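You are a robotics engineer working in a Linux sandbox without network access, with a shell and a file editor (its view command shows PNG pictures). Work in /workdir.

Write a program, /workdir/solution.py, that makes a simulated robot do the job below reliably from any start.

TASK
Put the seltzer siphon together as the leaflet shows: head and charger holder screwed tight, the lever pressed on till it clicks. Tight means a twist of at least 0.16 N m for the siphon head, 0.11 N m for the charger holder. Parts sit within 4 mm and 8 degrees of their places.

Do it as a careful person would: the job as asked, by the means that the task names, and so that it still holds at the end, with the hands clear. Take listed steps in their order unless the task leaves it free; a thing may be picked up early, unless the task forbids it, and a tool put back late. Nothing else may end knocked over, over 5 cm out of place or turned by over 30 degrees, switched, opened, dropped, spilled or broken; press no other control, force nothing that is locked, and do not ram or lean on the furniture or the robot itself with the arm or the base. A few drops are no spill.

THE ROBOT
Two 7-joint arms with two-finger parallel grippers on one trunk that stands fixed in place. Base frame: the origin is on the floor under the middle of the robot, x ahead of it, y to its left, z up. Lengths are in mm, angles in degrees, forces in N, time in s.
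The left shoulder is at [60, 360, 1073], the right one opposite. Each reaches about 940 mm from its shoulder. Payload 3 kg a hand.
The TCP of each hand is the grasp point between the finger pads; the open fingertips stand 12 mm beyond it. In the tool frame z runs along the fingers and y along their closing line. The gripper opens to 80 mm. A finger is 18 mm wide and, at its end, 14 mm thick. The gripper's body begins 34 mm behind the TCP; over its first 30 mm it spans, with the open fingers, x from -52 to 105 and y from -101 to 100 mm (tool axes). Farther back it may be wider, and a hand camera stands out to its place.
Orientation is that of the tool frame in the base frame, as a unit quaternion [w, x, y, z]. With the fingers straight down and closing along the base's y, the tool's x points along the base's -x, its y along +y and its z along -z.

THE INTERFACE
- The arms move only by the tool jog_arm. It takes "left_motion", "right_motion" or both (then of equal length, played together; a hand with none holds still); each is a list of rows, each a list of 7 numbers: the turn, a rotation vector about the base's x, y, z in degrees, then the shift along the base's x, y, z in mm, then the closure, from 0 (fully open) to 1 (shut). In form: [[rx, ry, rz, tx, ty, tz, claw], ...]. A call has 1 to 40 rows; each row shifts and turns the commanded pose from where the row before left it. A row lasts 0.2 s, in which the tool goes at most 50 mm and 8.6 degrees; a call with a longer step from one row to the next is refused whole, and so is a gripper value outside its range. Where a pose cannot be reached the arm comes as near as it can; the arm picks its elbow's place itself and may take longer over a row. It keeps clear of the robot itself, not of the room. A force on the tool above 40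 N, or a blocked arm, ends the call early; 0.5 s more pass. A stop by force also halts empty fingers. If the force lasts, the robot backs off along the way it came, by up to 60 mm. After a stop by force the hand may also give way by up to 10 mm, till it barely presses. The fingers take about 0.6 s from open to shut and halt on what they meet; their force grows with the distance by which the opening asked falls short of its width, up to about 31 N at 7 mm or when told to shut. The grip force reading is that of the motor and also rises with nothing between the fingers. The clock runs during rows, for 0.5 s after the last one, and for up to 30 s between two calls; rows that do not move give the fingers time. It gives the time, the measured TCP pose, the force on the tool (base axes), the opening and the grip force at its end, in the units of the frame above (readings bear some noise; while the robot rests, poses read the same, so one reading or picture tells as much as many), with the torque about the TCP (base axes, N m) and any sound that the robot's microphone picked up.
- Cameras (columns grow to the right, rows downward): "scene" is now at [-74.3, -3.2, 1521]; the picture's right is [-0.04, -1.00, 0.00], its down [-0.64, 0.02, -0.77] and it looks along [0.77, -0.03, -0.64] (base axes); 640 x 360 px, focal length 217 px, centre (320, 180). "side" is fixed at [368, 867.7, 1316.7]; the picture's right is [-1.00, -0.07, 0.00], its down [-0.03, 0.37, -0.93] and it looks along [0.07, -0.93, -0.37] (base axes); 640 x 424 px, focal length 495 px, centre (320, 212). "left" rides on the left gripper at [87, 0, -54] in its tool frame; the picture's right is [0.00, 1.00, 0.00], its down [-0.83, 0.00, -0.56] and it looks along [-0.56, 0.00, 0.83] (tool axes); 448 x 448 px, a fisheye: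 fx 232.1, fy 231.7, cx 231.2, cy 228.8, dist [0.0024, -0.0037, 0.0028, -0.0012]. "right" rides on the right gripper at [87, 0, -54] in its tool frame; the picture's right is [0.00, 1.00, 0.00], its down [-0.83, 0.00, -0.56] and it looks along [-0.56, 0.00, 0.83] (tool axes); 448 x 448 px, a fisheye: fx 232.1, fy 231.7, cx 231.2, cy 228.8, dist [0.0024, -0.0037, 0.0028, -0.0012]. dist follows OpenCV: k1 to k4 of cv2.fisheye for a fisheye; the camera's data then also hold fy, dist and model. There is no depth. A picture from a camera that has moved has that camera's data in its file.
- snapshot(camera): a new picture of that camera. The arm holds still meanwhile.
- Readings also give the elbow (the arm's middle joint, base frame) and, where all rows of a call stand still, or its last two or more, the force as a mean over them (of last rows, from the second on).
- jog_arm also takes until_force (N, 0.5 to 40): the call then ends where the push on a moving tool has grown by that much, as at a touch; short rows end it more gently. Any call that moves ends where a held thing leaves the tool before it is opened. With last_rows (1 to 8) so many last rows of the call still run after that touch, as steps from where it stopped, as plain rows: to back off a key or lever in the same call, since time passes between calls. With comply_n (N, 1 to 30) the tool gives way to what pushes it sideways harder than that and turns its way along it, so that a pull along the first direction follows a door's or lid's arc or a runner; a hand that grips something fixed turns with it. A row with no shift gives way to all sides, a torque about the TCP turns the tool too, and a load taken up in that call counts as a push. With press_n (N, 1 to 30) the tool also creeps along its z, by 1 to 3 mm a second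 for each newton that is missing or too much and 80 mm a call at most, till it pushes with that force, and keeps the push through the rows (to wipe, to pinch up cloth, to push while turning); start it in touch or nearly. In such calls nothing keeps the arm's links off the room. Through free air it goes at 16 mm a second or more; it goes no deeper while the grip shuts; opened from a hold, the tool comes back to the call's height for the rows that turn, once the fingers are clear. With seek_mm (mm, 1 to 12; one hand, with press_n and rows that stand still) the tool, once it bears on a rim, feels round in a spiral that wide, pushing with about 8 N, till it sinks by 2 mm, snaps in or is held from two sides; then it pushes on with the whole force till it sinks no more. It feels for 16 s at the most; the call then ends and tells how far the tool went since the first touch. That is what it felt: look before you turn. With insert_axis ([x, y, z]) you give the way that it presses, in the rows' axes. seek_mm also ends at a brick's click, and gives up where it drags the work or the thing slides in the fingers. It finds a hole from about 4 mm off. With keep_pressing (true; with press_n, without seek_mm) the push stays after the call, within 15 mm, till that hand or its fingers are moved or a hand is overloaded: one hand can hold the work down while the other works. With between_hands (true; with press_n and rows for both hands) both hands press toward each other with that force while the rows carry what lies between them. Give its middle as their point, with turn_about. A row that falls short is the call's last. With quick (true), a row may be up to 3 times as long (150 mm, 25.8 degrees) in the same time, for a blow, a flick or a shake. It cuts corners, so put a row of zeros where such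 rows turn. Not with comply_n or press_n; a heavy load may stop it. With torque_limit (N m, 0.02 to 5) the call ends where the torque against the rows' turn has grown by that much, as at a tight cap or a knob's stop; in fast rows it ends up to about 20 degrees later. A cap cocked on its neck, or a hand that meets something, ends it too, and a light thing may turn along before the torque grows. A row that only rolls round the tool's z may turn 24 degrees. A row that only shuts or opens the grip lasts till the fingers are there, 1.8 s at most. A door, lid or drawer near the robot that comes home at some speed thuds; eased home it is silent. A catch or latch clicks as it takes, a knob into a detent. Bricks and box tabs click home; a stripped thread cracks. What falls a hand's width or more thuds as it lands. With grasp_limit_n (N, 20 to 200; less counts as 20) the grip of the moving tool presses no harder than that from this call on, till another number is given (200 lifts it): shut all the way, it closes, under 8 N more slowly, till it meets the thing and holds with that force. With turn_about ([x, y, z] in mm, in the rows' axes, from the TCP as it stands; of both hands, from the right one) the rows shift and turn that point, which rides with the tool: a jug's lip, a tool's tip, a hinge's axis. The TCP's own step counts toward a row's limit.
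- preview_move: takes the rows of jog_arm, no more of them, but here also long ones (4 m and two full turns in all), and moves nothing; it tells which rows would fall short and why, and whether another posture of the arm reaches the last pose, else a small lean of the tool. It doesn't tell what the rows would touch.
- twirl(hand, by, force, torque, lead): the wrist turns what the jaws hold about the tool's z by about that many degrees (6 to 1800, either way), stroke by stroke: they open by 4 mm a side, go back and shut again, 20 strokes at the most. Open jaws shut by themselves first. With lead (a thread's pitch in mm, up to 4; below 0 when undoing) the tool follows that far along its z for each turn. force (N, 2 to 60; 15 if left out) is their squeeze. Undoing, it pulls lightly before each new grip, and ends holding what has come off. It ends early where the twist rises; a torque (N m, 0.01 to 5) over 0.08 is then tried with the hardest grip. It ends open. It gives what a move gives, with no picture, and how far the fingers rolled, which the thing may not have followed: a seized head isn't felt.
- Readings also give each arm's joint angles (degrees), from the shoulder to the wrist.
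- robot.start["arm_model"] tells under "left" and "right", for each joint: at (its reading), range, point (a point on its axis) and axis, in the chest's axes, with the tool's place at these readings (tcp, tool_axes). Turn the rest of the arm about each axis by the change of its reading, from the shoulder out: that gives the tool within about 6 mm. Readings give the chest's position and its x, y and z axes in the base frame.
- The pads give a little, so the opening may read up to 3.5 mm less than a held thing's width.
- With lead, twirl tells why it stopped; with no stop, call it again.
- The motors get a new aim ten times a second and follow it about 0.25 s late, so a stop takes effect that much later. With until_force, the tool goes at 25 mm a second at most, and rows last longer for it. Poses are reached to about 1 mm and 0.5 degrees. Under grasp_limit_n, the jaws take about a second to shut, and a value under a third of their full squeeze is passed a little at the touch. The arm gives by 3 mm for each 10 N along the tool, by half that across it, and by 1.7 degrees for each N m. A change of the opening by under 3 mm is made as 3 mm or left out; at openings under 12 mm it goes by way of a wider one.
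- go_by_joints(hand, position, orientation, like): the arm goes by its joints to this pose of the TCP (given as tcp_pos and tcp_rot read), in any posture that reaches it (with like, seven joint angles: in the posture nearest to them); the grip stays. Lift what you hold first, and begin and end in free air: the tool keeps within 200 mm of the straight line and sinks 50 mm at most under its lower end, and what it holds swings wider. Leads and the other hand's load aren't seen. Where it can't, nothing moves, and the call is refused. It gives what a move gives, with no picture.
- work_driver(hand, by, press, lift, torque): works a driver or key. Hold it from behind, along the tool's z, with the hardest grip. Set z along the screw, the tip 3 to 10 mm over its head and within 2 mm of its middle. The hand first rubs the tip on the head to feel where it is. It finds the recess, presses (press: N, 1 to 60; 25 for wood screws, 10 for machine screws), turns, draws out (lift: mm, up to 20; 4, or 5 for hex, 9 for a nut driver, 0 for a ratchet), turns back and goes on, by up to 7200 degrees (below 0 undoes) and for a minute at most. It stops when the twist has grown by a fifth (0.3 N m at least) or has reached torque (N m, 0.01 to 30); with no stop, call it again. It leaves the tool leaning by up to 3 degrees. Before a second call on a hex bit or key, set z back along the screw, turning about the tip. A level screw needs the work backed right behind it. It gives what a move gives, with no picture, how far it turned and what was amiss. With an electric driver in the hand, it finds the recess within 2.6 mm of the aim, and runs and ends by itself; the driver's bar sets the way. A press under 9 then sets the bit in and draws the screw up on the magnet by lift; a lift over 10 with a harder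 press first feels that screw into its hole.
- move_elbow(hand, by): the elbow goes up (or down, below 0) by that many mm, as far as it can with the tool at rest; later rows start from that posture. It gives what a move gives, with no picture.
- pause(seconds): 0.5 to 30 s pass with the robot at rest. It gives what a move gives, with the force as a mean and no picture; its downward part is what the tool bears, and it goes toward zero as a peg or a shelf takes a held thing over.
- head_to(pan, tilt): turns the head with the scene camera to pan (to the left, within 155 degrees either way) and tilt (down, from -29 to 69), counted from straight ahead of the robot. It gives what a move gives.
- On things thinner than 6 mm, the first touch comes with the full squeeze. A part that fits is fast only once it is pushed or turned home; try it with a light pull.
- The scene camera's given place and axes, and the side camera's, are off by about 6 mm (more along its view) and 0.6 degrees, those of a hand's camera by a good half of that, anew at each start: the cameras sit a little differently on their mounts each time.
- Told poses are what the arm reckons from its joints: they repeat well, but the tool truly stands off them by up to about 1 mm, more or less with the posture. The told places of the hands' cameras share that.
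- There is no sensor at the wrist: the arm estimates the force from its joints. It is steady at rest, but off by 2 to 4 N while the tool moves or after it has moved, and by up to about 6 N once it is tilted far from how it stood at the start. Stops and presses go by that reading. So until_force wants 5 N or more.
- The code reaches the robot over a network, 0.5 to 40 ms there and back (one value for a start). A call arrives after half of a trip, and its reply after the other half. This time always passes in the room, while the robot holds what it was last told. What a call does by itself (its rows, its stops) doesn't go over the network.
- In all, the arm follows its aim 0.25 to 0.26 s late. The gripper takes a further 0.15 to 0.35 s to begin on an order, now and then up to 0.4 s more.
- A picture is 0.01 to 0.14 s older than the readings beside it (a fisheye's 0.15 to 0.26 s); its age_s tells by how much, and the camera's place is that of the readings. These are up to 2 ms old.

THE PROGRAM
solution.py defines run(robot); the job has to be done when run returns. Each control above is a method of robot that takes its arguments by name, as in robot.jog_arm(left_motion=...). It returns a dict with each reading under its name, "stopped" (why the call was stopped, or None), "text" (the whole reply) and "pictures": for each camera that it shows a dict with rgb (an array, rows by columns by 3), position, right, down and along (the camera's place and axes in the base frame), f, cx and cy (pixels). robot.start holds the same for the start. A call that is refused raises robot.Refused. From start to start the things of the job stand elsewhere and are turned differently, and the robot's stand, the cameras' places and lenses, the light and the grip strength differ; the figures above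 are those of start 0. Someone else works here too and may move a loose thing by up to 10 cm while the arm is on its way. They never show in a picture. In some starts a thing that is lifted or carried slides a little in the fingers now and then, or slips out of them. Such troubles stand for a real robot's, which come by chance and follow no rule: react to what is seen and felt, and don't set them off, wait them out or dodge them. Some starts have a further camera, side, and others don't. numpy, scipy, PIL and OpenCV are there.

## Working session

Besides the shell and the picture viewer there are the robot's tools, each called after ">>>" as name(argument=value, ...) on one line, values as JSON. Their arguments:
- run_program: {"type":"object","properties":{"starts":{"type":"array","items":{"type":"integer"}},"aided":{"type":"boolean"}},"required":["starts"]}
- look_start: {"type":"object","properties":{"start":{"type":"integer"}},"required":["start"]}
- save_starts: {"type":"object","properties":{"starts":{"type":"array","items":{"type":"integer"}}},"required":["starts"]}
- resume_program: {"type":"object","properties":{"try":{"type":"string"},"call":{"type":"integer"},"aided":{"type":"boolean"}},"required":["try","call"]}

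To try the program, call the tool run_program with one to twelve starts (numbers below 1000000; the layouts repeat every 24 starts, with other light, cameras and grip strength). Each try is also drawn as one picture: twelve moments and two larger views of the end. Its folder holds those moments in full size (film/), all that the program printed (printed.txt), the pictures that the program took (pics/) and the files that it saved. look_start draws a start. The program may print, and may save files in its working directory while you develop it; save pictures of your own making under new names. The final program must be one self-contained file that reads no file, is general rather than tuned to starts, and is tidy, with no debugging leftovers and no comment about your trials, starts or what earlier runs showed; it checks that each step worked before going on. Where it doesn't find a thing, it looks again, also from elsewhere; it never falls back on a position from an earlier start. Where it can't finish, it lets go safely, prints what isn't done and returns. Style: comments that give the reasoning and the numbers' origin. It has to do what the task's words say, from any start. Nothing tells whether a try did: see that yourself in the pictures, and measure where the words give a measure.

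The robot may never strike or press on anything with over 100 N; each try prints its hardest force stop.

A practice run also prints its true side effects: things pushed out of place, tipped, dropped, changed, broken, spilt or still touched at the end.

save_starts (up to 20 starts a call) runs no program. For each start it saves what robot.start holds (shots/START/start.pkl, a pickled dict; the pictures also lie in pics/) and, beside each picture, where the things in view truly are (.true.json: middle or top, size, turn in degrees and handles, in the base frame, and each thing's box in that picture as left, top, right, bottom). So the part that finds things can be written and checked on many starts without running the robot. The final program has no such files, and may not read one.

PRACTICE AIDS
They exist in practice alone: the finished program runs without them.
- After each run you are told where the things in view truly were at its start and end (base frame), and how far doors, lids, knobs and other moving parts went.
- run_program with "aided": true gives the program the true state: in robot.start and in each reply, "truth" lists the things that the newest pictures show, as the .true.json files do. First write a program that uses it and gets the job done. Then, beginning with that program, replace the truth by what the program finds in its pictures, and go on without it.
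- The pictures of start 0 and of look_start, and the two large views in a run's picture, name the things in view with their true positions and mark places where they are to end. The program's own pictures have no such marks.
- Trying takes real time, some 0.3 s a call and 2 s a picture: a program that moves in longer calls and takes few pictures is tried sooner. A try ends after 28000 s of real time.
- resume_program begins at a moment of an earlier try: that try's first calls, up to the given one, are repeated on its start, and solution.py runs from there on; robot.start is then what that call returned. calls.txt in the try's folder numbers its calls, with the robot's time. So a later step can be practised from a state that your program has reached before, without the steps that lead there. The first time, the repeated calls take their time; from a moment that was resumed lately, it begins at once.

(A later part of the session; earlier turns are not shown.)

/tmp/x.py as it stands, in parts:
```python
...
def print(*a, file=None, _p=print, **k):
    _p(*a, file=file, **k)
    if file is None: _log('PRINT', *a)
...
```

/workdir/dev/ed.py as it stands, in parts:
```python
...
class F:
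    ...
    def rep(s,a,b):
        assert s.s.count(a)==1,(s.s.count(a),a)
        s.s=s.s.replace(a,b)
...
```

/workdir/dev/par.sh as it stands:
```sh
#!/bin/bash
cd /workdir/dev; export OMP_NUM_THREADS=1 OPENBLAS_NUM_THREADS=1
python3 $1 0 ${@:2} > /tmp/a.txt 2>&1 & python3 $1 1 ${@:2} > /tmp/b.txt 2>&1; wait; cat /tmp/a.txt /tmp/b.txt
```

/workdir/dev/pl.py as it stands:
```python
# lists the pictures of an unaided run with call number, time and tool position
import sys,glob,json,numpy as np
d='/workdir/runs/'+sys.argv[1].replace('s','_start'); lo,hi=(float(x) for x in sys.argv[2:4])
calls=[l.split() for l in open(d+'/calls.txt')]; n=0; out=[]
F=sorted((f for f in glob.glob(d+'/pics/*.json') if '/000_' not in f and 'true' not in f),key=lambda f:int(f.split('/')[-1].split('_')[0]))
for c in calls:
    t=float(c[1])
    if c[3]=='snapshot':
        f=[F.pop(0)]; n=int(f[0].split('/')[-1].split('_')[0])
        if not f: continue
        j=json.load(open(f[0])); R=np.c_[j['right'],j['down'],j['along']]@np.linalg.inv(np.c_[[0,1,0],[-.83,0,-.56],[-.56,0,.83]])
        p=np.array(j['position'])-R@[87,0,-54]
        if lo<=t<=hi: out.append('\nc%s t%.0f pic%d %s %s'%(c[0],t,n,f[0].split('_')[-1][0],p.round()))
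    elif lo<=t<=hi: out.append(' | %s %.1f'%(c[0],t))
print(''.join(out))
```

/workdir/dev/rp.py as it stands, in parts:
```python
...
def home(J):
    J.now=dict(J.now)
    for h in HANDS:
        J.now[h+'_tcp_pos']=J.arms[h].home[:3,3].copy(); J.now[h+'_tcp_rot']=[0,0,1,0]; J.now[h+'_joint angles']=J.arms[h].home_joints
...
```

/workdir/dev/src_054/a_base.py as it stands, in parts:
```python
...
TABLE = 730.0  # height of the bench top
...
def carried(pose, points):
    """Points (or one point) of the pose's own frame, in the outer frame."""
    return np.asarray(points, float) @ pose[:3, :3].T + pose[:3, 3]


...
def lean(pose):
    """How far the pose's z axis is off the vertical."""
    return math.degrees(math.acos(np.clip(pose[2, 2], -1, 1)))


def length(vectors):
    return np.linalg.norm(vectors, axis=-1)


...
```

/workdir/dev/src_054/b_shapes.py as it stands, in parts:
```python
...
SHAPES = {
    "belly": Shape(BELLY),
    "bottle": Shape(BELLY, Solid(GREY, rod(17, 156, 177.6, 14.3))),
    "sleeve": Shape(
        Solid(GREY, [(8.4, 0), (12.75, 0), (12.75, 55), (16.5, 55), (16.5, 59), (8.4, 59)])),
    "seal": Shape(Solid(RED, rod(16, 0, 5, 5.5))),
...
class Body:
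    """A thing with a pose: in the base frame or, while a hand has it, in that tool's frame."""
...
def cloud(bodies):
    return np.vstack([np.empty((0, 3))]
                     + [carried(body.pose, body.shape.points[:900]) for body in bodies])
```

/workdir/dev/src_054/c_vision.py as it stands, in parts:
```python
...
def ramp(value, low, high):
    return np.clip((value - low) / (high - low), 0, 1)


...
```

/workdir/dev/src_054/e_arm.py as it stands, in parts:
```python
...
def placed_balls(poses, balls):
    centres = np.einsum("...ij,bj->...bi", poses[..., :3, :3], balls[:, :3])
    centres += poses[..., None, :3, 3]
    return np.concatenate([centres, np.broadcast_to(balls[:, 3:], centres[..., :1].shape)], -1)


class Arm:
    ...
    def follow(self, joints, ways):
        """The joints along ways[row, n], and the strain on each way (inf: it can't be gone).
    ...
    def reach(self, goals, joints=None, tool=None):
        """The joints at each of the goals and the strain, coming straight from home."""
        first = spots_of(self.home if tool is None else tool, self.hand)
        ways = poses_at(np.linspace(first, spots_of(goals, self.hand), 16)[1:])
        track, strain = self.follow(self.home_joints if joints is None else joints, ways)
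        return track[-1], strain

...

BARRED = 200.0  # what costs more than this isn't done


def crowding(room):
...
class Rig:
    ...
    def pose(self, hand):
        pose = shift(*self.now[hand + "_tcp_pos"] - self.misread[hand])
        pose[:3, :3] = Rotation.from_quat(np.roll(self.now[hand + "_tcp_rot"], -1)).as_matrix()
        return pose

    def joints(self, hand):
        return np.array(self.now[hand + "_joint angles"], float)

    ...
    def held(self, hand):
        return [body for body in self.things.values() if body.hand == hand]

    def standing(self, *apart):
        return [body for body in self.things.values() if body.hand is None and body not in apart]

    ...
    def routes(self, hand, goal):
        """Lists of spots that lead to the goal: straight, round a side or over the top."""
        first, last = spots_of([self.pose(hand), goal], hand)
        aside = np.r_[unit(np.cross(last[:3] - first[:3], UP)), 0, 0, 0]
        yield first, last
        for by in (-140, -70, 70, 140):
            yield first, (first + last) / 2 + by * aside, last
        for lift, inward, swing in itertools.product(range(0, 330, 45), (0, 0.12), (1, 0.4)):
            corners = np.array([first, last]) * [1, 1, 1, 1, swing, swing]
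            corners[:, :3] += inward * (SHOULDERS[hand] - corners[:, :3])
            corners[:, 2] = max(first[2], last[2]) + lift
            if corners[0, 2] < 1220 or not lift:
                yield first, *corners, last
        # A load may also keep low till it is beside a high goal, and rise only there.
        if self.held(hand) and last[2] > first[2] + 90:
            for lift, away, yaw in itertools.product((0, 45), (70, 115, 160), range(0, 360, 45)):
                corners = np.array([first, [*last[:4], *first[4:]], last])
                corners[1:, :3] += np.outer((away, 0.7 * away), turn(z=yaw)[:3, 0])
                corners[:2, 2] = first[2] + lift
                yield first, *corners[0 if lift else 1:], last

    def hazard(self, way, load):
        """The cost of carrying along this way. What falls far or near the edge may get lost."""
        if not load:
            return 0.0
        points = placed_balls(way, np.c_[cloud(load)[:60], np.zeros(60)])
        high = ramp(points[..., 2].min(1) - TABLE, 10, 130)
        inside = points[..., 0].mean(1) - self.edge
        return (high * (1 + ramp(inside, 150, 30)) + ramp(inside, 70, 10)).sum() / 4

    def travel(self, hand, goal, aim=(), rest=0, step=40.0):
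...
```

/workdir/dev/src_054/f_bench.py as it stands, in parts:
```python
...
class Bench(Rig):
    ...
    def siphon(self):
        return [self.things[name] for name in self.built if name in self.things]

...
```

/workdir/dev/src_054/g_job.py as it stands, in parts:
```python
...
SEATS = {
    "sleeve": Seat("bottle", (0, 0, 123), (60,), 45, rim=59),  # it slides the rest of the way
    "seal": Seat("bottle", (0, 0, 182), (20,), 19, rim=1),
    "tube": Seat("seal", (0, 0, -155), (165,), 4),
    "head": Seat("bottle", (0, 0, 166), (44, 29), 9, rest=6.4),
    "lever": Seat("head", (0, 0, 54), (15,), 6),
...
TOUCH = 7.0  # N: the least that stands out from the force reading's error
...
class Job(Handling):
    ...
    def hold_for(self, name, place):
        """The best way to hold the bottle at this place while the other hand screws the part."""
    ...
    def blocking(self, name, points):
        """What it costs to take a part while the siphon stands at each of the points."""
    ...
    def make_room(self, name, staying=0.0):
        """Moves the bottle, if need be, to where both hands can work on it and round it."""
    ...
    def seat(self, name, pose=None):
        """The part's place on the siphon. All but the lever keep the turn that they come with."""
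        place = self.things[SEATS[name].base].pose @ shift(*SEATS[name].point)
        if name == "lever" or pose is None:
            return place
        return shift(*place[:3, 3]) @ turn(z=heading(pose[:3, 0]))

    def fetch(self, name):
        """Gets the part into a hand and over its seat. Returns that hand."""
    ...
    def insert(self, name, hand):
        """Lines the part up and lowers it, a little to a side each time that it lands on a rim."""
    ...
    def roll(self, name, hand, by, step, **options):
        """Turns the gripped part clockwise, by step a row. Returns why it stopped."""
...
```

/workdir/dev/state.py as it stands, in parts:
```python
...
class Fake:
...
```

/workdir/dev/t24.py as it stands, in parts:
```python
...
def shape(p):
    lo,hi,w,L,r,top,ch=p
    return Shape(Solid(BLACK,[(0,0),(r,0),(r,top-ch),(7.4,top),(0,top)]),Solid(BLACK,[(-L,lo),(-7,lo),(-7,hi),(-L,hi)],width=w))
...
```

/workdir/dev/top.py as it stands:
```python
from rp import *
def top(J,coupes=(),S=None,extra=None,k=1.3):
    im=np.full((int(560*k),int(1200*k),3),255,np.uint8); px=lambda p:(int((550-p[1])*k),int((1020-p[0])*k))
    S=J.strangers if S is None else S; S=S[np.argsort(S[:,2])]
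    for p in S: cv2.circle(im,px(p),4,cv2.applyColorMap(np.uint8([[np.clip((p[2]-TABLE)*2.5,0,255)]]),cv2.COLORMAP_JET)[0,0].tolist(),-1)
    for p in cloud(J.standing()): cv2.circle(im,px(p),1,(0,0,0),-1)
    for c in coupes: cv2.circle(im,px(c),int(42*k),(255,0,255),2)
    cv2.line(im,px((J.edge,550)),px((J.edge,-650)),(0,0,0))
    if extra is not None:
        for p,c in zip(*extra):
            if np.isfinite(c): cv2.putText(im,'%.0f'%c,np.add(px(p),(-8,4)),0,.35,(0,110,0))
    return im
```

```bash
cd /workdir/dev && ls /tmp/first*.pkl | wc -l && mkdir -p firsts && cp /tmp/first*.pkl /tmp/s185*.pkl firsts/ && cat > dry.py <<'E'
# kinematic dry run of the carries of each layout, with a reference figure for the risk of losing a part that slips
from top import *
class Dry(Job):
    def jog(s,hand,way,rest=0,**o):
        s.now=dict(s.now)
        if len(way):
            way=np.array(way)
            if o.get('until_force')==TOUCH:  # sinking to the bench
                low=np.array([carried(T,cloud(s.held(hand)))[:,2].min() for T in way]); way=way[:max(1,(low>TABLE-.5).sum())]
            for b in s.held(hand)[:1]: s.rows+=[(next(k for k in s.things if s.things[k] is b),T@b.pose,cloud(s.siphon) if s.things['bottle'].hand is None else None) for T in way]
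            tr,_=s.arms[hand].follow(s.joints(hand),way[:,None]); T=way[-1]
            s.now[hand+'_joint angles']=tr[-1,0]; s.now[hand+'_tcp_pos']=T[:3,3].copy(); s.now[hand+'_tcp_rot']=np.roll(Rotation.from_matrix(T[:3,:3]).as_quat(),1)
        s.now[hand+'_opening']=80*(1-s.closure[hand]) or s.grips[hand].width; s.now[hand+'_grip_force']=30
        return o.get('until_force')==TOUCH
    def confirm(s,*a): pass
    def refit(s,*a): pass
    def survey(s,*a): return []
    def park(s,h):
        s.now=dict(s.now); s.now[h+'_tcp_pos']=s.arms[h].home[:3,3].copy(); s.now[h+'_tcp_rot']=[0,0,1,0]; s.now[h+'_joint angles']=s.arms[h].home_joints
    def carry(s,*a):
        t=time.process_time(); super().carry(*a); s.times.append(time.process_time()-t)
def load(f):
    T,built,edge,S,_=pickle.load(open(f,'rb')); J=Dry(Fake()); home(J); J.rows=[]; J.times=[]
    J.things={k:Body(SHAPES[k],p) for k,p in T.items()}; J.built,J.edge,J.strangers=built,edge,S; return J
def risk(J,name,T,siphon):
    if name=='bottle': return 0
    m=carried(T,SHAPES[name].middle); h=carried(T,SHAPES[name].points)[:,2].min()-TABLE
    k=.7 if name=='head' or 15<lean(T)<75 else .3
    if length(siphon[:,:2]-m[:2]).min()<20: k=.8
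    s=10+k*max(h,0)*min(1,max(h,0)/150)
    return (np.exp(-max(m[0]-J.edge,0)/s)+np.exp(-max(960-m[0],0)/s))/2
def play(J,names):
    out=[]
    try:
        J.make_room('bottle'); out.append('B%s+%d'%(J.things['bottle'].pose[:2,3].round().astype(int),J.things['bottle'].pose[0,3]-J.edge))
        for name in names:
            n=len(J.rows); h=J.fetch(name); b=J.things[name]; R=J.rows[n:]
            b.pose,b.hand=J.seat(name,J.pose(h)@b.pose),None; J.built.append(name); J.closure[h]=0; J.park(h)
            up=next(T for _,T,_ in R if carried(T,b.shape.points)[:,2].min()>TABLE+130)
            out.append('%s %s %d/%.1f(+%d %d°)'%(name[:3],h[0],len(R),sum(risk(J,*r) for r in R),carried(up,b.shape.middle)[0]-J.edge,lean(up)))
    except Trouble as e: out.append('!!'+str(e))
    return out
if __name__=='__main__':
    tot=[]
    for n in range(168,192)[int(sys.argv[1])::2]:
        J=load('firsts/first%d.pkl'%n); o=play(J,SEATS); r=sum(risk(J,*r) for r in J.rows); tot.append((r,len(J.rows),max(J.times),np.mean(J.times)))
        print(n%24,'%.1f'%r,*o,flush=True)
    print('mean risk, rows, max t, mean t',np.mean(tot,0))
E
time ./par.sh dry.py
```

```text
68
0 22.5 B[646  60]+60 sle l 17/1.3(+150 0°) sea r 15/1.4(+131 0°) tub l 17/1.2(+157 0°) hea r 23/2.9(+163 0°) lev r 36/3.4(+43 0°) cha l 14/1.8(+101 0°) hol r 48/10.5(+60 89°)
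2 15.9 B[598 120]+60 sle l 18/1.1(+188 0°) sea l 16/1.2(+161 0°) tub r 17/1.3(+208 0°) hea l 17/2.7(+143 0°) lev r 33/1.4(+177 0°) cha r 20/1.4(+167 0°) hol r 30/6.8(+251 89°)
4 22.6 B[598 140]+60 sle l 18/1.1(+188 0°) sea r 17/1.4(+159 0°) tub l 19/1.1(+157 0°) hea r 25/2.6(+154 0°) lev r 29/7.0(+62 0°) cha r 20/1.3(+186 0°) hol r 25/8.1(+63 76°)
6 23.2 B[598 180]+60 sle l 17/1.1(+188 0°) sea l 16/1.4(+153 0°) tub l 19/1.1(+157 0°) hea r 28/2.6(+159 0°) lev r 32/2.9(+45 0°) cha l 25/5.1(+133 0°) hol r 33/9.0(+158 89°)
8 21.3 B[598 160]+60 sle r 17/1.2(+150 0°) sea r 17/1.4(+153 0°) tub r 18/1.3(+156 0°) hea r 26/2.8(+141 0°) lev r 22/1.6(+159 0°) cha l 24/4.4(+290 0°) hol r 47/8.6(+100 89°)
10 20.0 B[746  20]+159 sle l 16/1.1(+250 0°) sea r 14/1.5(+98 0°) tub l 17/1.2(+219 0°) hea r 23/2.7(+138 0°) lev r 26/2.2(+86 0°) cha r 16/1.2(+153 0°) hol r 33/9.9(+67 89°)
12 25.0 B[633 -67]+94 sle l 18/1.0(+137 0°) sea l 18/1.1(+194 0°) tub l 18/0.9(+202 0°) hea r 16/2.1(+177 0°) lev r 35/1.7(+173 0°) cha l 14/1.7(+87 0°) hol l 79/16.3(+258 86°)
14 19.8 B[ 598 -140]+60 sle l 26/2.5(+260 0°) sea l 19/1.3(+159 0°) tub l 21/1.3(+166 0°) hea r 19/2.4(+204 0°) lev l 26/2.0(+138 0°) cha l 19/1.6(+147 0°) hol l 52/8.6(+139 89°)
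16 12.1 B[718  40]+180 sle l 17/0.8(+180 0°) sea l 15/1.4(+139 0°) tub l 17/1.0(+180 0°) hea r 17/2.4(+164 0°) lev r 36/1.2(+182 0°) cha l 16/1.8(+74 0°) hol r 26/3.4(+151 44°)
18 21.5 B[598  60]+60 sle l 18/1.2(+150 0°) sea l 35/2.8(+203 0°) tub l 19/1.1(+157 0°) hea r 21/2.7(+150 0°) lev r 19/2.6(+191 0°) cha r 21/1.3(+151 0°) hol r 50/9.8(+120 80°)
20 14.7 B[598  80]+60 sle l 18/1.2(+150 0°) sea r 15/1.3(+131 0°) tub l 19/1.1(+157 0°) hea r 20/2.9(+133 0°) lev r 32/1.8(+247 0°) cha r 21/2.8(+199 0°) hol l 46/3.4(+130 52°)
22 25.8 B[646 100]+59 sle l 16/1.2(+196 0°) sea r 15/1.4(+131 0°) tub l 18/1.2(+157 0°) hea r 24/6.9(+164 0°) lev r 28/1.6(+176 0°) cha r 24/3.4(+226 0°) hol r 67/10.1(+119 89°)
mean risk, rows, max t, mean t [ 20.36 191.75   2.09   0.69]
1 16.1 B[598 140]+60 sle l 17/1.1(+196 0°) sea r 14/2.5(+68 0°) tub l 18/1.2(+196 0°) hea r 24/2.9(+132 0°) lev l 48/2.2(+77 0°) cha r 23/2.8(+244 0°) hol r 26/3.4(+266 44°)
3 17.2 B[609 140]+70 sle l 18/1.1(+139 0°) sea l 15/1.8(+70 0°) tub l 17/1.1(+168 0°) hea r 18/2.7(+149 0°) lev r 26/1.5(+173 0°) cha r 22/2.5(+89 0°) hol r 38/6.6(+114 44°)
5 20.8 B[594 -20]+60 sle l 20/1.9(+230 0°) sea l 15/1.3(+131 0°) tub l 19/1.3(+156 0°) hea r 22/2.9(+133 0°) lev l 38/2.6(+72 0°) cha r 21/1.9(+127 0°) hol r 34/9.0(+230 89°)
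7 25.7 B[638 -80]+100 sle l 20/1.0(+196 0°) sea r 15/1.4(+100 0°) tub l 20/1.0(+169 0°) hea r 15/2.5(+180 0°) lev r 37/1.9(+118 0°) cha l 19/4.0(+81 0°) hol l 77/14.0(+313 89°)
9 23.6 B[598 160]+60 sle l 19/1.2(+196 0°) sea r 14/1.3(+131 0°) tub l 17/1.1(+203 0°) hea r 24/6.0(+227 0°) lev r 19/1.6(+161 0°) cha l 24/4.2(+196 0°) hol r 29/8.3(+107 89°)
11 17.3 B[638  20]+99 sle l 15/1.3(+233 4°) sea l 16/1.6(+99 0°) tub r 15/0.9(+197 0°) hea r 26/2.2(+217 0°) lev r 29/1.6(+188 0°) cha r 23/2.4(+291 0°) hol r 31/7.3(+186 89°)
13 17.6 B[ 598 -160]+60 sle l 24/2.3(+233 0°) sea l 19/1.5(+159 0°) tub l 18/1.2(+140 0°) hea r 20/2.4(+137 0°) lev r 30/1.8(+182 0°) cha l 22/3.1(+168 0°) hol r 63/5.3(+232 94°)
15 20.1 B[598 -20]+59 sle l 23/2.2(+292 0°) sea l 16/1.4(+153 0°) tub l 17/1.1(+166 0°) hea r 22/2.8(+142 0°) lev r 33/2.5(+77 0°) cha r 16/1.2(+180 0°) hol l 35/8.9(+289 89°)
17 22.3 B[618 -40]+80 sle l 16/1.0(+208 0°) sea r 15/1.2(+151 0°) tub r 18/1.3(+139 0°) hea r 24/3.7(+101 0°) lev r 19/2.4(+227 3°) cha l 18/1.9(+267 0°) hol r 44/10.9(+213 89°)
19 20.5 B[598 140]+60 sle l 17/1.1(+196 0°) sea r 14/1.3(+131 0°) tub l 18/1.1(+157 0°) hea r 23/3.1(+83 0°) lev l 19/3.5(+44 0°) cha l 18/1.3(+184 0°) hol r 51/9.0(+100 90°)
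21 17.6 B[ 594 -160]+60 sle l 27/2.5(+231 4°) sea l 17/1.4(+175 0°) tub l 23/1.3(+210 0°) hea r 19/2.6(+156 0°) lev l 30/2.8(+99 0°) cha l 19/3.9(+93 0°) hol l 51/3.0(+211 44°)
23 22.0 B[598 140]+60 sle l 18/1.2(+150 0°) sea r 14/1.3(+131 0°) tub l 17/1.2(+196 0°) hea r 25/3.8(+53 0°) lev r 47/2.5(+76 0°) cha r 18/1.3(+176 0°) hol r 36/10.7(+266 79°)
mean risk, rows, max t, mean t [ 20.09 188.42   1.91   0.82]
real	5m20.967s
user	10m19.079s
sys	0m1.934s
```

```bash
cd /workdir && python3 - <<'E'
import sys; sys.path.insert(0,'dev')
from ed import F
with F('src/e_arm.py') as f:
    f.rep('''        # A load may also keep low till it is beside a high goal, and rise only there.
        if self.held(hand) and last[2] > first[2] + 90:
            for lift, away, yaw in itertools.product((0, 45), (70, 115, 160), range(0, 360, 45)):
                corners = np.array([first, [*last[:4], *first[4:]], last])
''','''        # A load may also keep low till it is turned and beside a high goal, and rise only there.
        if self.held(hand) and last[2] > first[2] + 90:
            for lift, away, yaw in itertools.product((0, 45, 90), (70, 115, 160),
                                                     range(0, 360, 30)):
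                corners = np.array([first, last, last])
''')
    f.rep('''        """The cost of carrying along this way. What falls far or near the edge may get lost."""
        if not load:
            return 0.0
        points = placed_balls(way, np.c_[cloud(load)[:60], np.zeros(60)])
        high = ramp(points[..., 2].min(1) - TABLE, 10, 130)
        inside = points[..., 0].mean(1) - self.edge
        return (high * (1 + ramp(inside, 150, 30)) + ramp(inside, 70, 10)).sum() / 4
''','''        """The cost of carrying along this way: what slips may bounce off the bench or out of reach.

        It goes the farther the higher it falls from, and most of all if it lands aslant.
        """
        if not load:
            return 0.0
        x, _, z, _ = placed_balls(way, np.c_[cloud(load)[:60], np.zeros(60)]).T
        fall = np.maximum(z.min(0) - TABLE, 0)
        aslant = np.array([15 < lean(tool @ load[0].pose) < 75 for tool in way])
        spread = 10 + (0.4 + 0.3 * aslant) * fall * ramp(fall, 0, 150)
        room = np.maximum([x.mean(0) - self.edge, FARTHEST - x.mean(0)], 0)
        return 2 * np.exp(-room / spread).sum()
''')
    f.rep('''BARRED = 200.0  # what costs more than this isn't done
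''','''BARRED = 200.0  # what costs more than this isn't done
FARTHEST = 960.0  # up to this x a leaning hand can take a thing off the bench
''')
E
sed -i 's/range(168,192)\[int(sys.argv\[1\])::2\]/range(168,192)[int(sys.argv[1])::2][:int((sys.argv+[99])[2])]/' dev/dry.py; cd dev; time ./par.sh dry.py
```

```text
0 13.6 B[646  60]+60 sle l 16/1.2(+177 0°) sea r 15/1.3(+147 0°) tub l 18/1.5(+119 0°) hea r 23/2.7(+115 0°) lev r 36/1.9(+168 0°) cha l 14/1.7(+129 0°) hol r 51/3.3(+162 0°)
2 12.8 B[598 120]+60 sle l 18/1.1(+192 0°) sea l 16/1.2(+161 0°) tub r 17/1.3(+208 0°) hea l 21/2.9(+188 0°) lev r 30/3.4(+279 0°) cha r 21/1.3(+205 0°) hol r 32/1.6(+166 0°)
4 11.6 B[598 140]+60 sle l 18/1.1(+175 0°) sea r 14/1.5(+110 0°) tub l 19/1.1(+217 0°) hea r 26/2.5(+180 0°) lev r 33/2.0(+139 0°) cha r 20/1.3(+159 0°) hol r 30/2.2(+168 0°)
6 13.6 B[598 180]+60 sle l 17/1.1(+157 0°) sea l 16/1.4(+110 0°) tub l 19/1.1(+217 0°) hea r 28/3.3(+114 0°) lev r 33/2.0(+115 0°) cha l 24/2.1(+182 0°) hol r 36/2.6(+158 0°)
8 15.9 B[598 160]+60 sle r 16/1.1(+177 0°) sea r 16/1.3(+145 0°) tub r 20/1.4(+119 0°) hea r 26/3.0(+112 0°) lev r 21/1.7(+111 0°) cha l 24/4.4(+290 0°) hol r 51/2.9(+89 0°)
10 11.1 B[746  20]+159 sle l 17/1.1(+223 0°) sea r 14/1.5(+98 0°) tub l 17/1.2(+189 0°) hea r 23/2.7(+138 0°) lev r 26/2.0(+110 0°) cha r 14/1.2(+199 0°) hol r 34/1.5(+153 0°)
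12 13.8 B[633 -67]+94 sle l 18/1.0(+137 0°) sea l 19/1.0(+182 0°) tub l 18/0.9(+202 0°) hea r 16/2.1(+160 0°) lev r 35/1.6(+144 0°) cha l 18/1.4(+152 0°) hol l 80/5.6(+258 85°)
14 13.2 B[ 598 -140]+60 sle l 26/2.5(+260 0°) sea l 20/1.3(+181 0°) tub l 21/1.3(+166 0°) hea r 18/2.4(+176 0°) lev l 26/2.3(+109 0°) cha l 18/1.5(+179 0°) hol l 55/1.9(+175 0°)
16 9.9 B[718  40]+180 sle l 17/1.0(+180 0°) sea l 14/1.2(+139 0°) tub l 16/1.0(+209 0°) hea r 15/2.3(+164 0°) lev r 35/1.1(+232 0°) cha l 16/1.5(+93 0°) hol r 38/1.7(+140 0°)
18 12.3 B[598  60]+60 sle l 19/1.1(+157 0°) sea l 35/2.8(+203 0°) tub l 19/1.4(+119 0°) hea r 22/2.6(+172 0°) lev r 20/1.4(+200 0°) cha r 21/1.3(+132 0°) hol r 53/1.7(+212 0°)
20 20.7 B[598  80]+60 sle l 17/1.1(+177 0°) sea r 18/1.3(+181 0°) tub l 19/1.4(+119 0°) hea r 20/2.7(+155 0°) lev r 43/1.5(+161 0°) cha r 21/2.8(+199 0°) hol l 45/9.8(+27 79°)
22 13.6 B[646 100]+59 sle l 17/1.2(+157 0°) sea r 14/1.7(+137 0°) tub l 18/1.5(+119 0°) hea r 24/3.6(+158 0°) lev r 27/1.6(+167 0°) cha r 27/1.7(+169 0°) hol r 70/2.4(+166 0°)
mean risk, rows, max t, mean t [ 13.51 197.67   3.99   1.23]
1 12.4 B[598 140]+60 sle l 17/1.1(+196 0°) sea r 17/1.6(+130 0°) tub l 19/1.4(+119 0°) hea r 25/3.2(+123 0°) lev l 48/1.2(+228 0°) cha r 26/1.9(+104 0°) hol r 36/2.0(+130 0°)
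3 13.5 B[609 140]+70 sle l 17/1.1(+188 0°) sea l 15/1.4(+121 0°) tub l 17/1.3(+130 0°) hea r 17/2.9(+121 0°) lev r 25/1.4(+164 0°) cha r 22/2.5(+89 0°) hol r 52/3.0(+105 0°)
5 15.2 B[594 -20]+60 sle l 19/1.5(+230 0°) sea l 17/1.3(+181 0°) tub l 21/1.4(+119 0°) hea r 22/2.8(+155 0°) lev l 37/1.4(+176 0°) cha r 18/1.8(+120 0°) hol r 24/5.2(+58 44°)
7 16.3 B[638 -80]+100 sle l 21/0.9(+184 0°) sea r 17/1.2(+170 0°) tub l 17/1.1(+197 0°) hea r 16/2.4(+205 0°) lev r 36/1.2(+222 0°) cha l 19/4.0(+81 0°) hol l 81/5.5(+313 89°)
9 14.2 B[598 160]+60 sle l 19/1.2(+196 0°) sea r 15/1.3(+146 0°) tub l 17/1.1(+203 0°) hea r 22/3.4(+114 0°) lev r 19/1.7(+132 0°) cha l 16/2.6(+48 0°) hol r 33/2.9(+90 0°)
11 10.5 B[638  20]+99 sle l 17/1.2(+232 0°) sea l 16/1.6(+99 0°) tub r 16/1.1(+159 0°) hea r 26/2.1(+170 0°) lev r 29/1.7(+214 0°) cha r 23/1.2(+210 0°) hol r 34/1.5(+208 0°)
13 16.3 B[ 598 -160]+60 sle l 24/2.3(+234 4°) sea l 16/1.6(+110 0°) tub l 23/1.4(+111 0°) hea r 21/2.5(+186 0°) lev r 30/1.8(+182 0°) cha l 19/1.9(+102 0°) hol r 56/4.7(+232 94°)
15 13.2 B[598 -20]+59 sle l 23/2.2(+292 0°) sea l 17/1.3(+181 0°) tub l 17/1.1(+166 0°) hea r 22/2.6(+168 0°) lev r 33/2.5(+77 0°) cha r 15/1.2(+188 0°) hol l 38/2.2(+153 0°)
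17 10.9 B[618 -40]+80 sle l 17/1.0(+177 0°) sea r 18/1.1(+201 0°) tub r 18/1.3(+139 0°) hea r 23/3.0(+156 0°) lev r 22/1.7(+164 0°) cha l 17/1.3(+183 0°) hol r 46/1.5(+199 0°)
19 12.4 B[598 140]+60 sle l 17/1.1(+196 0°) sea r 15/1.3(+145 0°) tub l 18/1.1(+157 0°) hea r 24/2.6(+171 0°) lev l 19/2.3(+113 0°) cha l 17/1.3(+215 0°) hol r 55/2.7(+85 0°)
21 13.9 B[ 594 -160]+60 sle l 27/2.5(+231 4°) sea l 17/1.4(+175 0°) tub l 23/1.3(+210 0°) hea r 20/3.0(+182 0°) lev l 30/2.3(+146 0°) cha l 18/1.4(+162 0°) hol l 66/2.0(+162 0°)
23 11.4 B[598 140]+60 sle l 18/1.1(+177 0°) sea r 17/1.3(+181 0°) tub l 18/1.4(+119 0°) hea r 26/3.1(+175 0°) lev r 47/1.4(+197 0°) cha r 17/1.4(+138 0°) hol r 36/1.8(+116 0°)
mean risk, rows, max t, mean t [ 13.34 193.17   3.61   1.31]
real	6m13.829s
user	12m6.027s
sys	0m2.013s
```

```bash
cd /workdir/dev && cat > t71.py <<'E'
# where the bottle goes for several weights on the distance from the edge
from dry import *
import t68
for n in range(168,192)[int(sys.argv[1])::2]:
    out=[]
    for w in (0,4,8):
        J=t68.load('firsts/first%d.pkl'%n); s0=J.spots
        def spots(name,room):
            p,c=s0(name,room); return p,c+(w*ramp(p[:,0]-J.edge,170,60) if name=='bottle' else 0)
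        J.spots=spots; t68.play(J,[]); b=J.things['bottle'].pose
        bl=[J.blocking(k,b[None,:3,3])[0] for k in SEATS]
        near=min(cdist(b[None,:2,3],cloud([x])[:,:2]).min() for x in J.standing(J.things['bottle']))
        out.append('%s+%d near %d block %s H%.0f'%(b[:2,3].round().astype(int),b[0,3]-J.edge,near,np.round(bl).astype(int),J.hold_for('head',b).cost))
    print(n%24,' | '.join(o if o!=p else '=' for o,p in zip(out,[0]+out)),flush=True)
E
time ./par.sh t71.py
```

```text
Still running in the background as job /tmp/bash_jobs.1000/488737e2e559 (pid 20353).
```

```bash
cd /workdir && python3 dev/pl.py 054s193 370 560 | grep -v "105[01]\.\]\|1049\.\]" | cut -c1-150; cat dev/mont.py; cat /tmp/a.txt /tmp/b.txt
```

```text
 | 202 371.0 | 203 372.6 | 204 373.9 | 205 375.3 | 206 376.8 | 207 378.3 | 208 380.4 | 209 382.2 | 210 383.5 | 211 385.2 | 212 389.7 | 213 397.6
c214 t398 pic249 r [ 871. -196.  838.] | 215 398.4 | 216 403.0
c217 t403 pic252 r [ 871. -195.  745.] | 218 403.8 | 219 405.3 | 220 406.2 | 221 410.9 | 222 413.5 | 223 414.8 | 224 417.1 | 225 419.9 | 226 421.6 | 2
c228 t427 pic264 l [ 622. -104.  838.] | 229 428.2 | 230 432.7
c231 t433 pic268 l [ 623. -103.  743.] | 232 433.5 | 233 435.0 | 234 435.9 | 235 440.6 | 236 444.2
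c237 t444 pic274 l [620. 136. 999.]
c238 t444 pic275 r [ 590.  -19. 1158.] | 239 445.3 | 240 447.2
c241 t447 pic278 l [618. 138. 979.]
c242 t447 pic279 r [ 590.  -19. 1158.] | 243 448.2 | 244 450.3
c245 t450 pic282 l [619. 137. 967.]
c246 t450 pic283 r [ 590.  -19. 1158.] | 247 454.4 | 248 455.9 | 249 457.6 | 250 461.0 | 251 463.4 | 252 464.9
c253 t465 pic291 l [619. 138. 981.]
c254 t465 pic292 r [ 590.  -19. 1158.] | 255 467.3 | 256 468.9 | 257 471.0 | 258 474.1 | 259 475.9 | 260 479.0
import sys,cv2,numpy as np,pickle,os
# usage: mont.py out scale cols [rot] [crop=l,t,r,b] files...
out,scale,cols=sys.argv[1],float(sys.argv[2]),int(sys.argv[3]); fs=sys.argv[4:]
rot=False; crop=None; gam=1
while fs[0]=='rot' or fs[0].startswith(('crop=','gam=')):
    if fs[0]=='rot': rot=True
    elif fs[0].startswith('gam='): gam=float(fs[0][4:])
    else: crop=list(map(int,fs[0][5:].split(',')))
    fs=fs[1:]
ims=[]
for f in fs:
    im=cv2.imread(f) if f.endswith('png') else pickle.load(open(f,'rb'))['pic']['rgb'][:,:,::-1].copy()
    if rot and im.shape[0]==448: im=im[::-1,::-1]
    if crop: im=im[crop[1]:crop[3],crop[0]:crop[2]]
    im=cv2.resize(im,None,fx=scale,fy=scale,interpolation=cv2.INTER_CUBIC if scale>1 else cv2.INTER_AREA)
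    if gam!=1: im=(255*(im/255.)**gam).astype(np.uint8)
    cv2.putText(im,'/'.join(f.split('/')[-2:])[-34:],(3,14),0,.45,(0,255,255)); ims.append(im)
H=max(i.shape[0] for i in ims); W=max(i.shape[1] for i in ims)
ims=[cv2.copyMakeBorder(i,0,H-i.shape[0],0,W-i.shape[1],0) for i in ims]
while len(ims)%cols: ims.append(np.zeros_like(ims[0]))
cv2.imwrite(out,np.vstack([np.hstack(ims[i:i+cols]) for i in range(0,len(ims),cols)]))
0 [646  60]+60 near 100 block [2 0 0 1 0 3 9] H19 | = | [686  40]+100 near 63 block [1 1 0 1 0 1 9] H19
2 [598 120]+60 near 123 block [3 3 1 1 6 0 2] H20 | = | =
4 [598 140]+60 near 94 block [1 0 0 1 0 0 0] H22 | [698 -40]+159 near 72 block [1 0 0 1 0 0 2] H20 | =
6 [598 180]+60 near 166 block [1 0 0 1 2 0 0] H20 | = | =
8 [598 160]+60 near 118 block [2 1 0 1 0 3 1] H19 | [658 -20]+120 near 54 block [1 4 0 1 2 0 3] H19 | [678 -40]+139 near 70 block [1 1 0 1 3 0 5] H19
10 [746  20]+159 near 57 block [1 2 2 1 3 1 0] H19 | = | =
12 [633 -67]+94 near 90 block [1 0 0 1 0 0 0] H20 | = | [698   0]+160 near 86 block [1 0 0 1 0 1 0] H19
14 [ 598 -140]+60 near 70 block [1 0 0 2 1 1 0] H21 | = | =
16 [718  40]+179 near 63 block [1 0 0 1 0 0 1] H19 | = | =
18 [598  60]+60 near 143 block [1 4 0 1 2 2 1] H19 | [618  40]+80 near 139 block [1 4 0 1 2 3 2] H19 | =
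20 [598  80]+59 near 108 block [1 0 0 1 1 0 2] H20 | [618  80]+79 near 100 block [1 0 0 1 1 0 2] H20 | [678  60]+139 near 79 block [1 0 0 1 1 0 2] H20
22 [646 100]+60 near 96 block [3 2 1 1 0 0 7] H21 | = | [666 100]+80 near 84 block [4 1 1 1 0 0 7] H19
1 [598 140]+60 near 91 block [1 0 0 1 3 0 0] H20 | [698   0]+160 near 75 block [1 0 0 1 3 2 0] H18 | =
3 [609 140]+70 near 123 block [1 0 0 1 1 1 0] H19 | = | =
5 [594 -20]+59 near 55 block [1 5 0 3 4 2 0] H19 | = | [734 -20]+200 near 62 block [ 1  0  0  1  3 11  1] H22
7 [638 -80]+99 near 86 block [1 0 0 1 0 1 2] H19 | [718   0]+180 near 90 block [1 0 0 1 0 2 2] H20 | =
9 [598 160]+60 near 105 block [1 0 1 1 3 0 0] H19 | = | =
11 [638  20]+100 near 109 block [1 0 0 1 0 0 0] H19 | [658 -20]+120 near 91 block [1 0 0 1 0 0 0] H19 | =
13 [ 598 -160]+60 near 61 block [1 0 0 2 4 1 4] H22 | = | =
15 [598 -20]+60 near 95 block [1 0 0 1 7 3 6] H21 | = | [618 -20]+79 near 95 block [1 0 0 1 8 3 7] H20
17 [618 -40]+80 near 111 block [4 0 0 2 3 1 0] H20 | = | =
19 [598 140]+60 near 115 block [1 0 0 1 0 0 4] H20 | = | =
21 [ 594 -160]+60 near 101 block [1 0 0 1 2 1 7] H21 | = | [ 614 -160]+80 near 97 block [1 0 0 1 2 1 8] H20
23 [598 140]+60 near 77 block [1 0 0 1 0 0 4] H20 | = | =
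```

```bash
cd /workdir/runs/054_start193/pics && ls | grep png | awk -F_ '$1>270 && $1<420' | tr '\n' ' '; python3 /workdir/dev/mont.py /workdir/dev/v.png 1.5 4 rot crop=114,90,334,330 gam=0.6 274_left.png 278_left.png 282_left.png 291_left.png 275_right.png 279_right.png 283_right.png 292_right.png
```

```text
274_left.png 275_right.png 278_left.png 279_right.png 282_left.png 283_right.png 291_left.png 292_right.png 299_left.png 302_left.png 304_left.png 306_left.png 310_right.png 312_right.png 314_right.png 316_right.png 323_left.png 325_left.png 327_left.png 329_left.png 334_right.png 336_right.png 339_right.png 341_right.png 346_left.png 348_left.png 350_left.png 352_left.png 356_right.png 358_right.png 360_right.png 362_right.png 369_left.png 370_right.png 375_left.png 376_right.png 380_left.png 381_right.png 389_left.png 392_left.png 394_left.png 396_left.png 401_right.png 403_right.png 405_right.png 407_right.png 413_left.png 415_left.png 417_left.png 419_left.png 
```

View /workdir/dev/v.png

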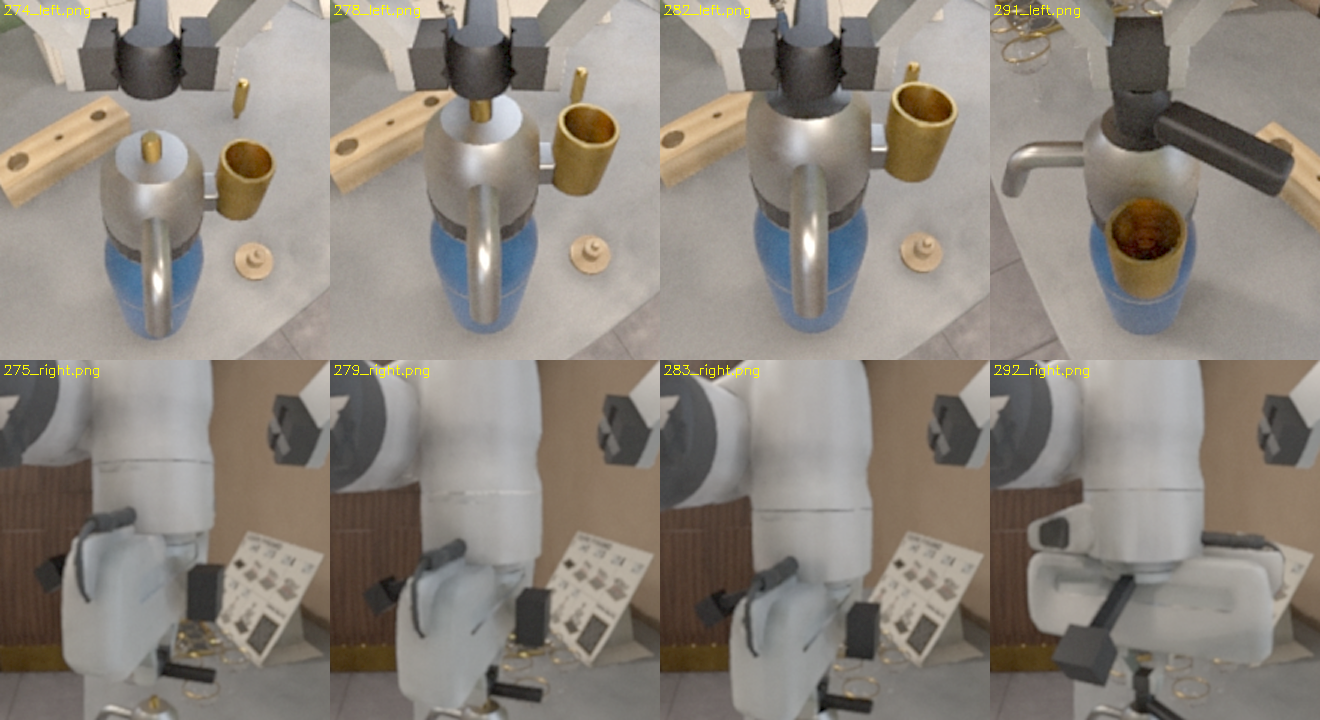

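```bash
cd /workdir && cat > solution.py <<'E'
def run(robot):
    r = robot.start
    def rd(r): print({k: v for k, v in r.items() if k in ('time', 'left_tcp_pos', 'left_contact_force', 'left_opening', 'left_grip_force', 'stopped', 'heard')})
    def show():
        t = robot.snapshot(camera='left').get('truth') or []
        t = t.get('things', []) if isinstance(t, dict) else t
        print([(x['name'][-6:], x['centre'], x['yaw'], x['tilt'], x['foot_top_z']) for x in t if x['name'] in ('siphon head', 'siphon lever')])
    rd(r); show()
    rd(robot.jog_arm(left_motion=[[0, 0, 0, 0, 0, 0, .5]] * 3)); show()
    for i in range(2):
        robot.pause(seconds=1); show()
    robot.jog_arm(left_motion=[[0, 0, 0, 0, 0, 10, .5]] * 5); show()
    for i in range(4):
        robot.pause(seconds=3); show()
E
```

```text
(no output)
```

>>> resume_program(try="054_start193", call=247, aided=true)

```text
start 193: the program ran to its end; ended at 475 s after 17 calls; force stops 0; side effects: none; picture: runs/060_start193/film.png
truly, at the start (base frame, mm): siphon body middle [680.0, 179.0, 819.0], turned -62.0 degrees; neck sleeve middle [824.0, 194.0, 779.0], turned -81.0 degrees; red seal middle [607.0, 28.0, 752.0], turned -105.0 degrees; riser tube middle [832.0, 139.0, 825.0], turned -81.0 degrees; soda charger middle [782.0, -88.0, 762.0], turned -5.0 degrees; siphon head middle [728.0, -274.0, 762.0], turned 157.0 degrees; siphon lever middle [875.0, -193.0, 738.0], turned -82.0 degrees; charger holder middle [777.0, -379.0, 746.0], turned -56.0 degrees; gold-rimmed coupe middle [635.0, 450.0, 774.0], turned -90.0 degrees; gold-rimmed coupe middle [735.0, 355.0, 774.0], turned -90.0 degrees; gold-rimmed coupe middle [735.0, 450.0, 774.0], turned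 -90.0 degrees; gold-rimmed coupe middle [635.0, 545.0, 774.0], turned -90.0 degrees; drying peg middle [607.0, 28.0, 743.0], turned -105.0 degrees; gold-rimmed coupe middle [735.0, 545.0, 774.0], turned -90.0 degrees
truly, at the end (base frame, mm): siphon body middle [618.0, 137.0, 819.0], turned -63.0 degrees; neck sleeve middle [617.0, 137.0, 882.0], turned -70.0 degrees; red seal middle [619.0, 138.0, 914.0], turned -95.0 degrees; riser tube middle [619.0, 139.0, 846.0], turned -69.0 degrees; soda charger middle [782.0, -88.0, 762.0], turned -5.0 degrees; siphon head middle [595.0, 134.0, 928.0], turned 152.0 degrees; siphon lever middle [638.0, 128.0, 958.0], turned 154.0 degrees; charger holder middle [777.0, -379.0, 746.0], turned -56.0 degrees; drying peg middle [607.0, 29.0, 743.0], turned -105.0 degrees; drying block middle [832.0, 139.0, 750.0], turned -81.0 degrees; gold-rimmed coupe middle [735.0, 355.0, 774.0], turned -90.0 degrees; gold-rimmed coupe middle [635.0, 450.0, 774.0], turned -90.0 degrees; gold-rimmed coupe middle [735.0, 450.0, 774.0], turned -90.0 degrees; gold-rimmed coupe middle [835.0, 450.0, 774.0], turned -90.0 degrees
{'stopped': "stopped in row 15 (left hand): the force on the tool changed by as much as was asked; the commanded pose now lies on the row's line, as far along as the tool got", 'time': 454.4, 'left_tcp_pos': [619.2, 137.7, 963.2], 'left_contact_force': [-1.0, -1.0, 4.5], 'left_opening': 18.5, 'left_grip_force': 24.4}
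[('n head', [595.0, 134.0, 928.0], 152.0, 0, [896.0, 961.0]), (' lever', [638.0, 127.0, 960.0], 151.0, 1, [951.0, 969.0])]
{'stopped': None, 'time': 455.9, 'left_tcp_pos': [618.0, 137.4, 962.9], 'left_contact_force': [0.8, -1.8, 5.2], 'left_opening': 40.3, 'left_grip_force': 0.1}
[('n head', [598.0, 139.0, 929.0], 152.0, 2, [896.0, 963.0]), (' lever', [638.0, 129.0, 959.0], 141.0, 6, [947.0, 971.0])]
[('n head', [598.0, 139.0, 929.0], 152.0, 2, [896.0, 963.0]), (' lever', [638.0, 129.0, 959.0], 141.0, 6, [947.0, 971.0])]
[('n head', [598.0, 139.0, 929.0], 152.0, 2, [896.0, 963.0]), (' lever', [638.0, 129.0, 959.0], 141.0, 6, [947.0, 971.0])]
[('n head', [597.0, 135.0, 929.0], 152.0, 1, [896.0, 962.0]), (' lever', [637.0, 125.0, 959.0], 140.0, 6, [947.0, 971.0])]
[('n head', [595.0, 134.0, 928.0], 152.0, 0, [896.0, 961.0]), (' lever', [638.0, 128.0, 958.0], 154.0, 6, [947.0, 970.0])]
[('n head', [595.0, 134.0, 928.0], 152.0, 0, [896.0, 961.0]), (' lever', [638.0, 128.0, 958.0], 154.0, 6, [947.0, 970.0])]
[('n head', [595.0, 134.0, 928.0], 152.0, 0, [896.0, 961.0]), (' lever', [638.0, 128.0, 958.0], 154.0, 6, [947.0, 970.0])]
[('n head', [595.0, 134.0, 928.0], 152.0, 0, [896.0, 961.0]), (' lever', [638.0, 128.0, 958.0], 154.0, 6, [947.0, 970.0])]
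```

```bash
cd /workdir && grep -n "^def turned_head" -A16 src/d_find.py; grep -n "^def search" -A42 src/c_vision.py; grep -n "^class Play" -A32 src/c_vision.py; grep -n "^def settled" -A24 src/d_find.py; grep -n '"lever": ' -A5 src/b_shapes.py;  grep -n '"head": ' -A12 src/b_shapes.py; grep -n "^def ramp" -A4 src/*.py
```

```text
188:def turned_head(pose, pictures, others):
189-    """The pose of a head that is at this place, but may be turned any way."""
190-    return max((settled("head", pose @ turn(z=yaw), pictures, others, 6)
191-                for yaw in range(0, 360, 15)), key=SCORE)[0].pose
192-
193-
194-def propped(name, pose, pictures, others):
195-    """Like settled(), but height and lean are open too."""
196-    body = Body(SHAPES[name], pose)
197-    views = best_views(pictures, body, others, 4)
198-    angle = min(math.degrees(30 / length(body.shape.high - body.shape.low)), 18)
199-    spread = np.array([8, 8, 8, angle, angle, angle])
200-    for share in (1, 0.4):
201-        search(views, lambda _: [body], Play([body], share * spread, shift(*body.middle)), others,
202-               4000)
203-    fit(views, [body], [Play([body], spread / 4, shift(*body.middle))], others, (3, 2))
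204-    return body, agreement(views, body, others) * (cloud([body])[:, 2].min() > TABLE - 4)
267:def search(pictures, bodies, play, others=(), count=400):
268-    """Sets the play to the best of many tries within its spreads, and returns its score.
269-
270-    This gets within reach of fit(). bodies(picture) lists what is looked for in a picture.
271-    """
272-    tries = STREWN[:count]
273-    scores, due = np.zeros(count), 5.0
274-    for picture in pictures:
275-        for body in bodies(picture):
276-            outline = Outline(picture, body, others, most=90)
277-            if len(outline.points):
278-                pixels = outline.pixels + np.tensordot(tries, play.flow(outline), (1, 1))
279-                strength = outline.strength(pixels, 1.5)
280-                weight = outline.weight * np.where(outline.border, 1, 0.5)
281-                scores += strength / (strength + 0.25) @ weight
282-                due += weight.sum()
283-    play.set(tries[scores.argmax()])
284-    return scores.max() / due
285-
175:class Play:
176-    """A way in which bodies may be off together: spreads along and about a pivot's axes."""
177-
178-    def __init__(self, bodies, spread, pivot=None):
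179-        self.bodies, self.spread = bodies, np.array(spread, float)
180-        self.pivot = Body(None, shift(*bodies[0].pose[:3, 3]) if pivot is None else pivot,
181-                          bodies[0].hand)
182-        self.first = [body.pose for body in bodies]
183-
184-    def set(self, amounts):
185-        step = amounts * self.spread
186-        move = self.pivot.pose @ shift(*step[:3]) @ turn(*step[3:]) @ inverse(self.pivot.pose)
187-        for body, first in zip(self.bodies, self.first):
188-            body.pose = move @ first
189-
190-    def flow(self, outline):
191-        """How far each sample moves in its picture for one spread of each of the six ways."""
192-        picture, body = outline.picture, outline.body
193-        sign = (int(body in self.bodies or picture.tools.get(body.hand) in self.bodies)
194-                - int(picture.mount in self.bodies or picture.tools[picture.hand] in self.bodies))
195-        pivot = picture.pose_of(self.pivot)
196-        axes, arms = pivot[:3, :3].T, outline.points - pivot[:3, 3]
197-        moves = np.concatenate([np.broadcast_to(axes, (len(arms), 3, 3)),
198-                                np.radians(np.cross(axes, arms[:, None]))], 1)
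199-        return sign * moves @ outline.flow * self.spread[:, None]
200-
201-
202-def fit(pictures, bodies, plays, others=(), reaches=(6, 3, 2)):
203-    """Moves things within their plays till the bodies' outlines lie on the pictures' edges.
204-
205-    Each sample is drawn to the clear edges within reach (px), ever more to the nearest one.
206-    """
207-    amounts = np.zeros(6 * len(plays))
172:def settled(name, pose, pictures, others, slack=3.0):
173-    """The part fitted to the pictures near a pose, and how well they bear it out (0 to 1)."""
174-    body = Body(SHAPES[name], pose)
175-    views = best_views(pictures, body, others, 4)
176-    spread = np.array([1, 1, 0, 0, 0, 0 if is_round(name, pose) else 1.5])
177-    search(views, lambda _: [body], Play([body], slack * spread, shift(*body.middle)), others)
178-    # In a flat view, the arm's small error in height would pass for a large one in distance.
179-    spread[2] = 0.3
180-    fit(views, [body], [Play([body], 2 * spread, shift(*body.middle))], others, (3, 2))
181-    score = agreement(views, body, others)
182-    if name == "lever":
183-        score *= right_side_up(views, body, others)
184-    body.pose[2, 3] = pose[2, 3]
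185-    return body, score
186-
187-
188-def turned_head(pose, pictures, others):
189-    """The pose of a head that is at this place, but may be turned any way."""
190-    return max((settled("head", pose @ turn(z=yaw), pictures, others, 6)
191-                for yaw in range(0, 360, 15)), key=SCORE)[0].pose
192-
193-
194-def propped(name, pose, pictures, others):
195-    """Like settled(), but height and lean are open too."""
196-    body = Body(SHAPES[name], pose)
136:    "lever": Shape(
137-        Solid(BLACK, [(0, 0), (9.5, 0), (9.5, 13), (7.4, 16.8), (0, 16.8)]),
138-        Solid(BLACK, [(-51, 0.8), (-7, 0.8), (-7, 10.2), (-51, 10.2)], width=12.2)),
139-    "charger": Shape(
140-        Solid(BRASS, [(0, 0), (4.1, 0), (4.1, 8.5), (8.8, 19), (8.8, 57), (7, 61.5), (4, 64.2),
141-                      (0, 65)])),
127:    "head": Shape(
128-        Solid(BLACK, rod(24, 1.3, 15, 22)),
129-        Solid(GREY, [(18, 0), (23.6, 0), (23.8, 15), (23, 37), (20.5, 45.8), (14, 53.6), (0, 53.6),
130-                     (0, 15), (18, 15)]),
131-        Solid(BRASS, rod(3.4, 53.6, 63.5)),
132-        Solid(BRASS, [(0, 17.3), (11.9, 17.3), (11.9, 49.2), (10, 49.2), (10, 22), (0, 22)],
133-              shift(y=SOCKET)),
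134-        Solid(GREY, rod(4.1, 20, 47), shift(z=37) @ turn(y=90)),
135-        Solid(GREY, rod(4.3, 0, 23.5), shift(46, 0, 37) @ turn(y=146))),
136-    "lever": Shape(
137-        Solid(BLACK, [(0, 0), (9.5, 0), (9.5, 13), (7.4, 16.8), (0, 16.8)]),
138-        Solid(BLACK, [(-51, 0.8), (-7, 0.8), (-7, 10.2), (-51, 10.2)], width=12.2)),
139-    "charger": Shape(
src/c_vision.py:12:def ramp(value, low, high):
src/c_vision.py-13-    return np.clip((value - low) / (high - low), 0, 1)
src/c_vision.py-14-
src/c_vision.py-15-
src/c_vision.py-16-def likeness(tones, stuff):
```

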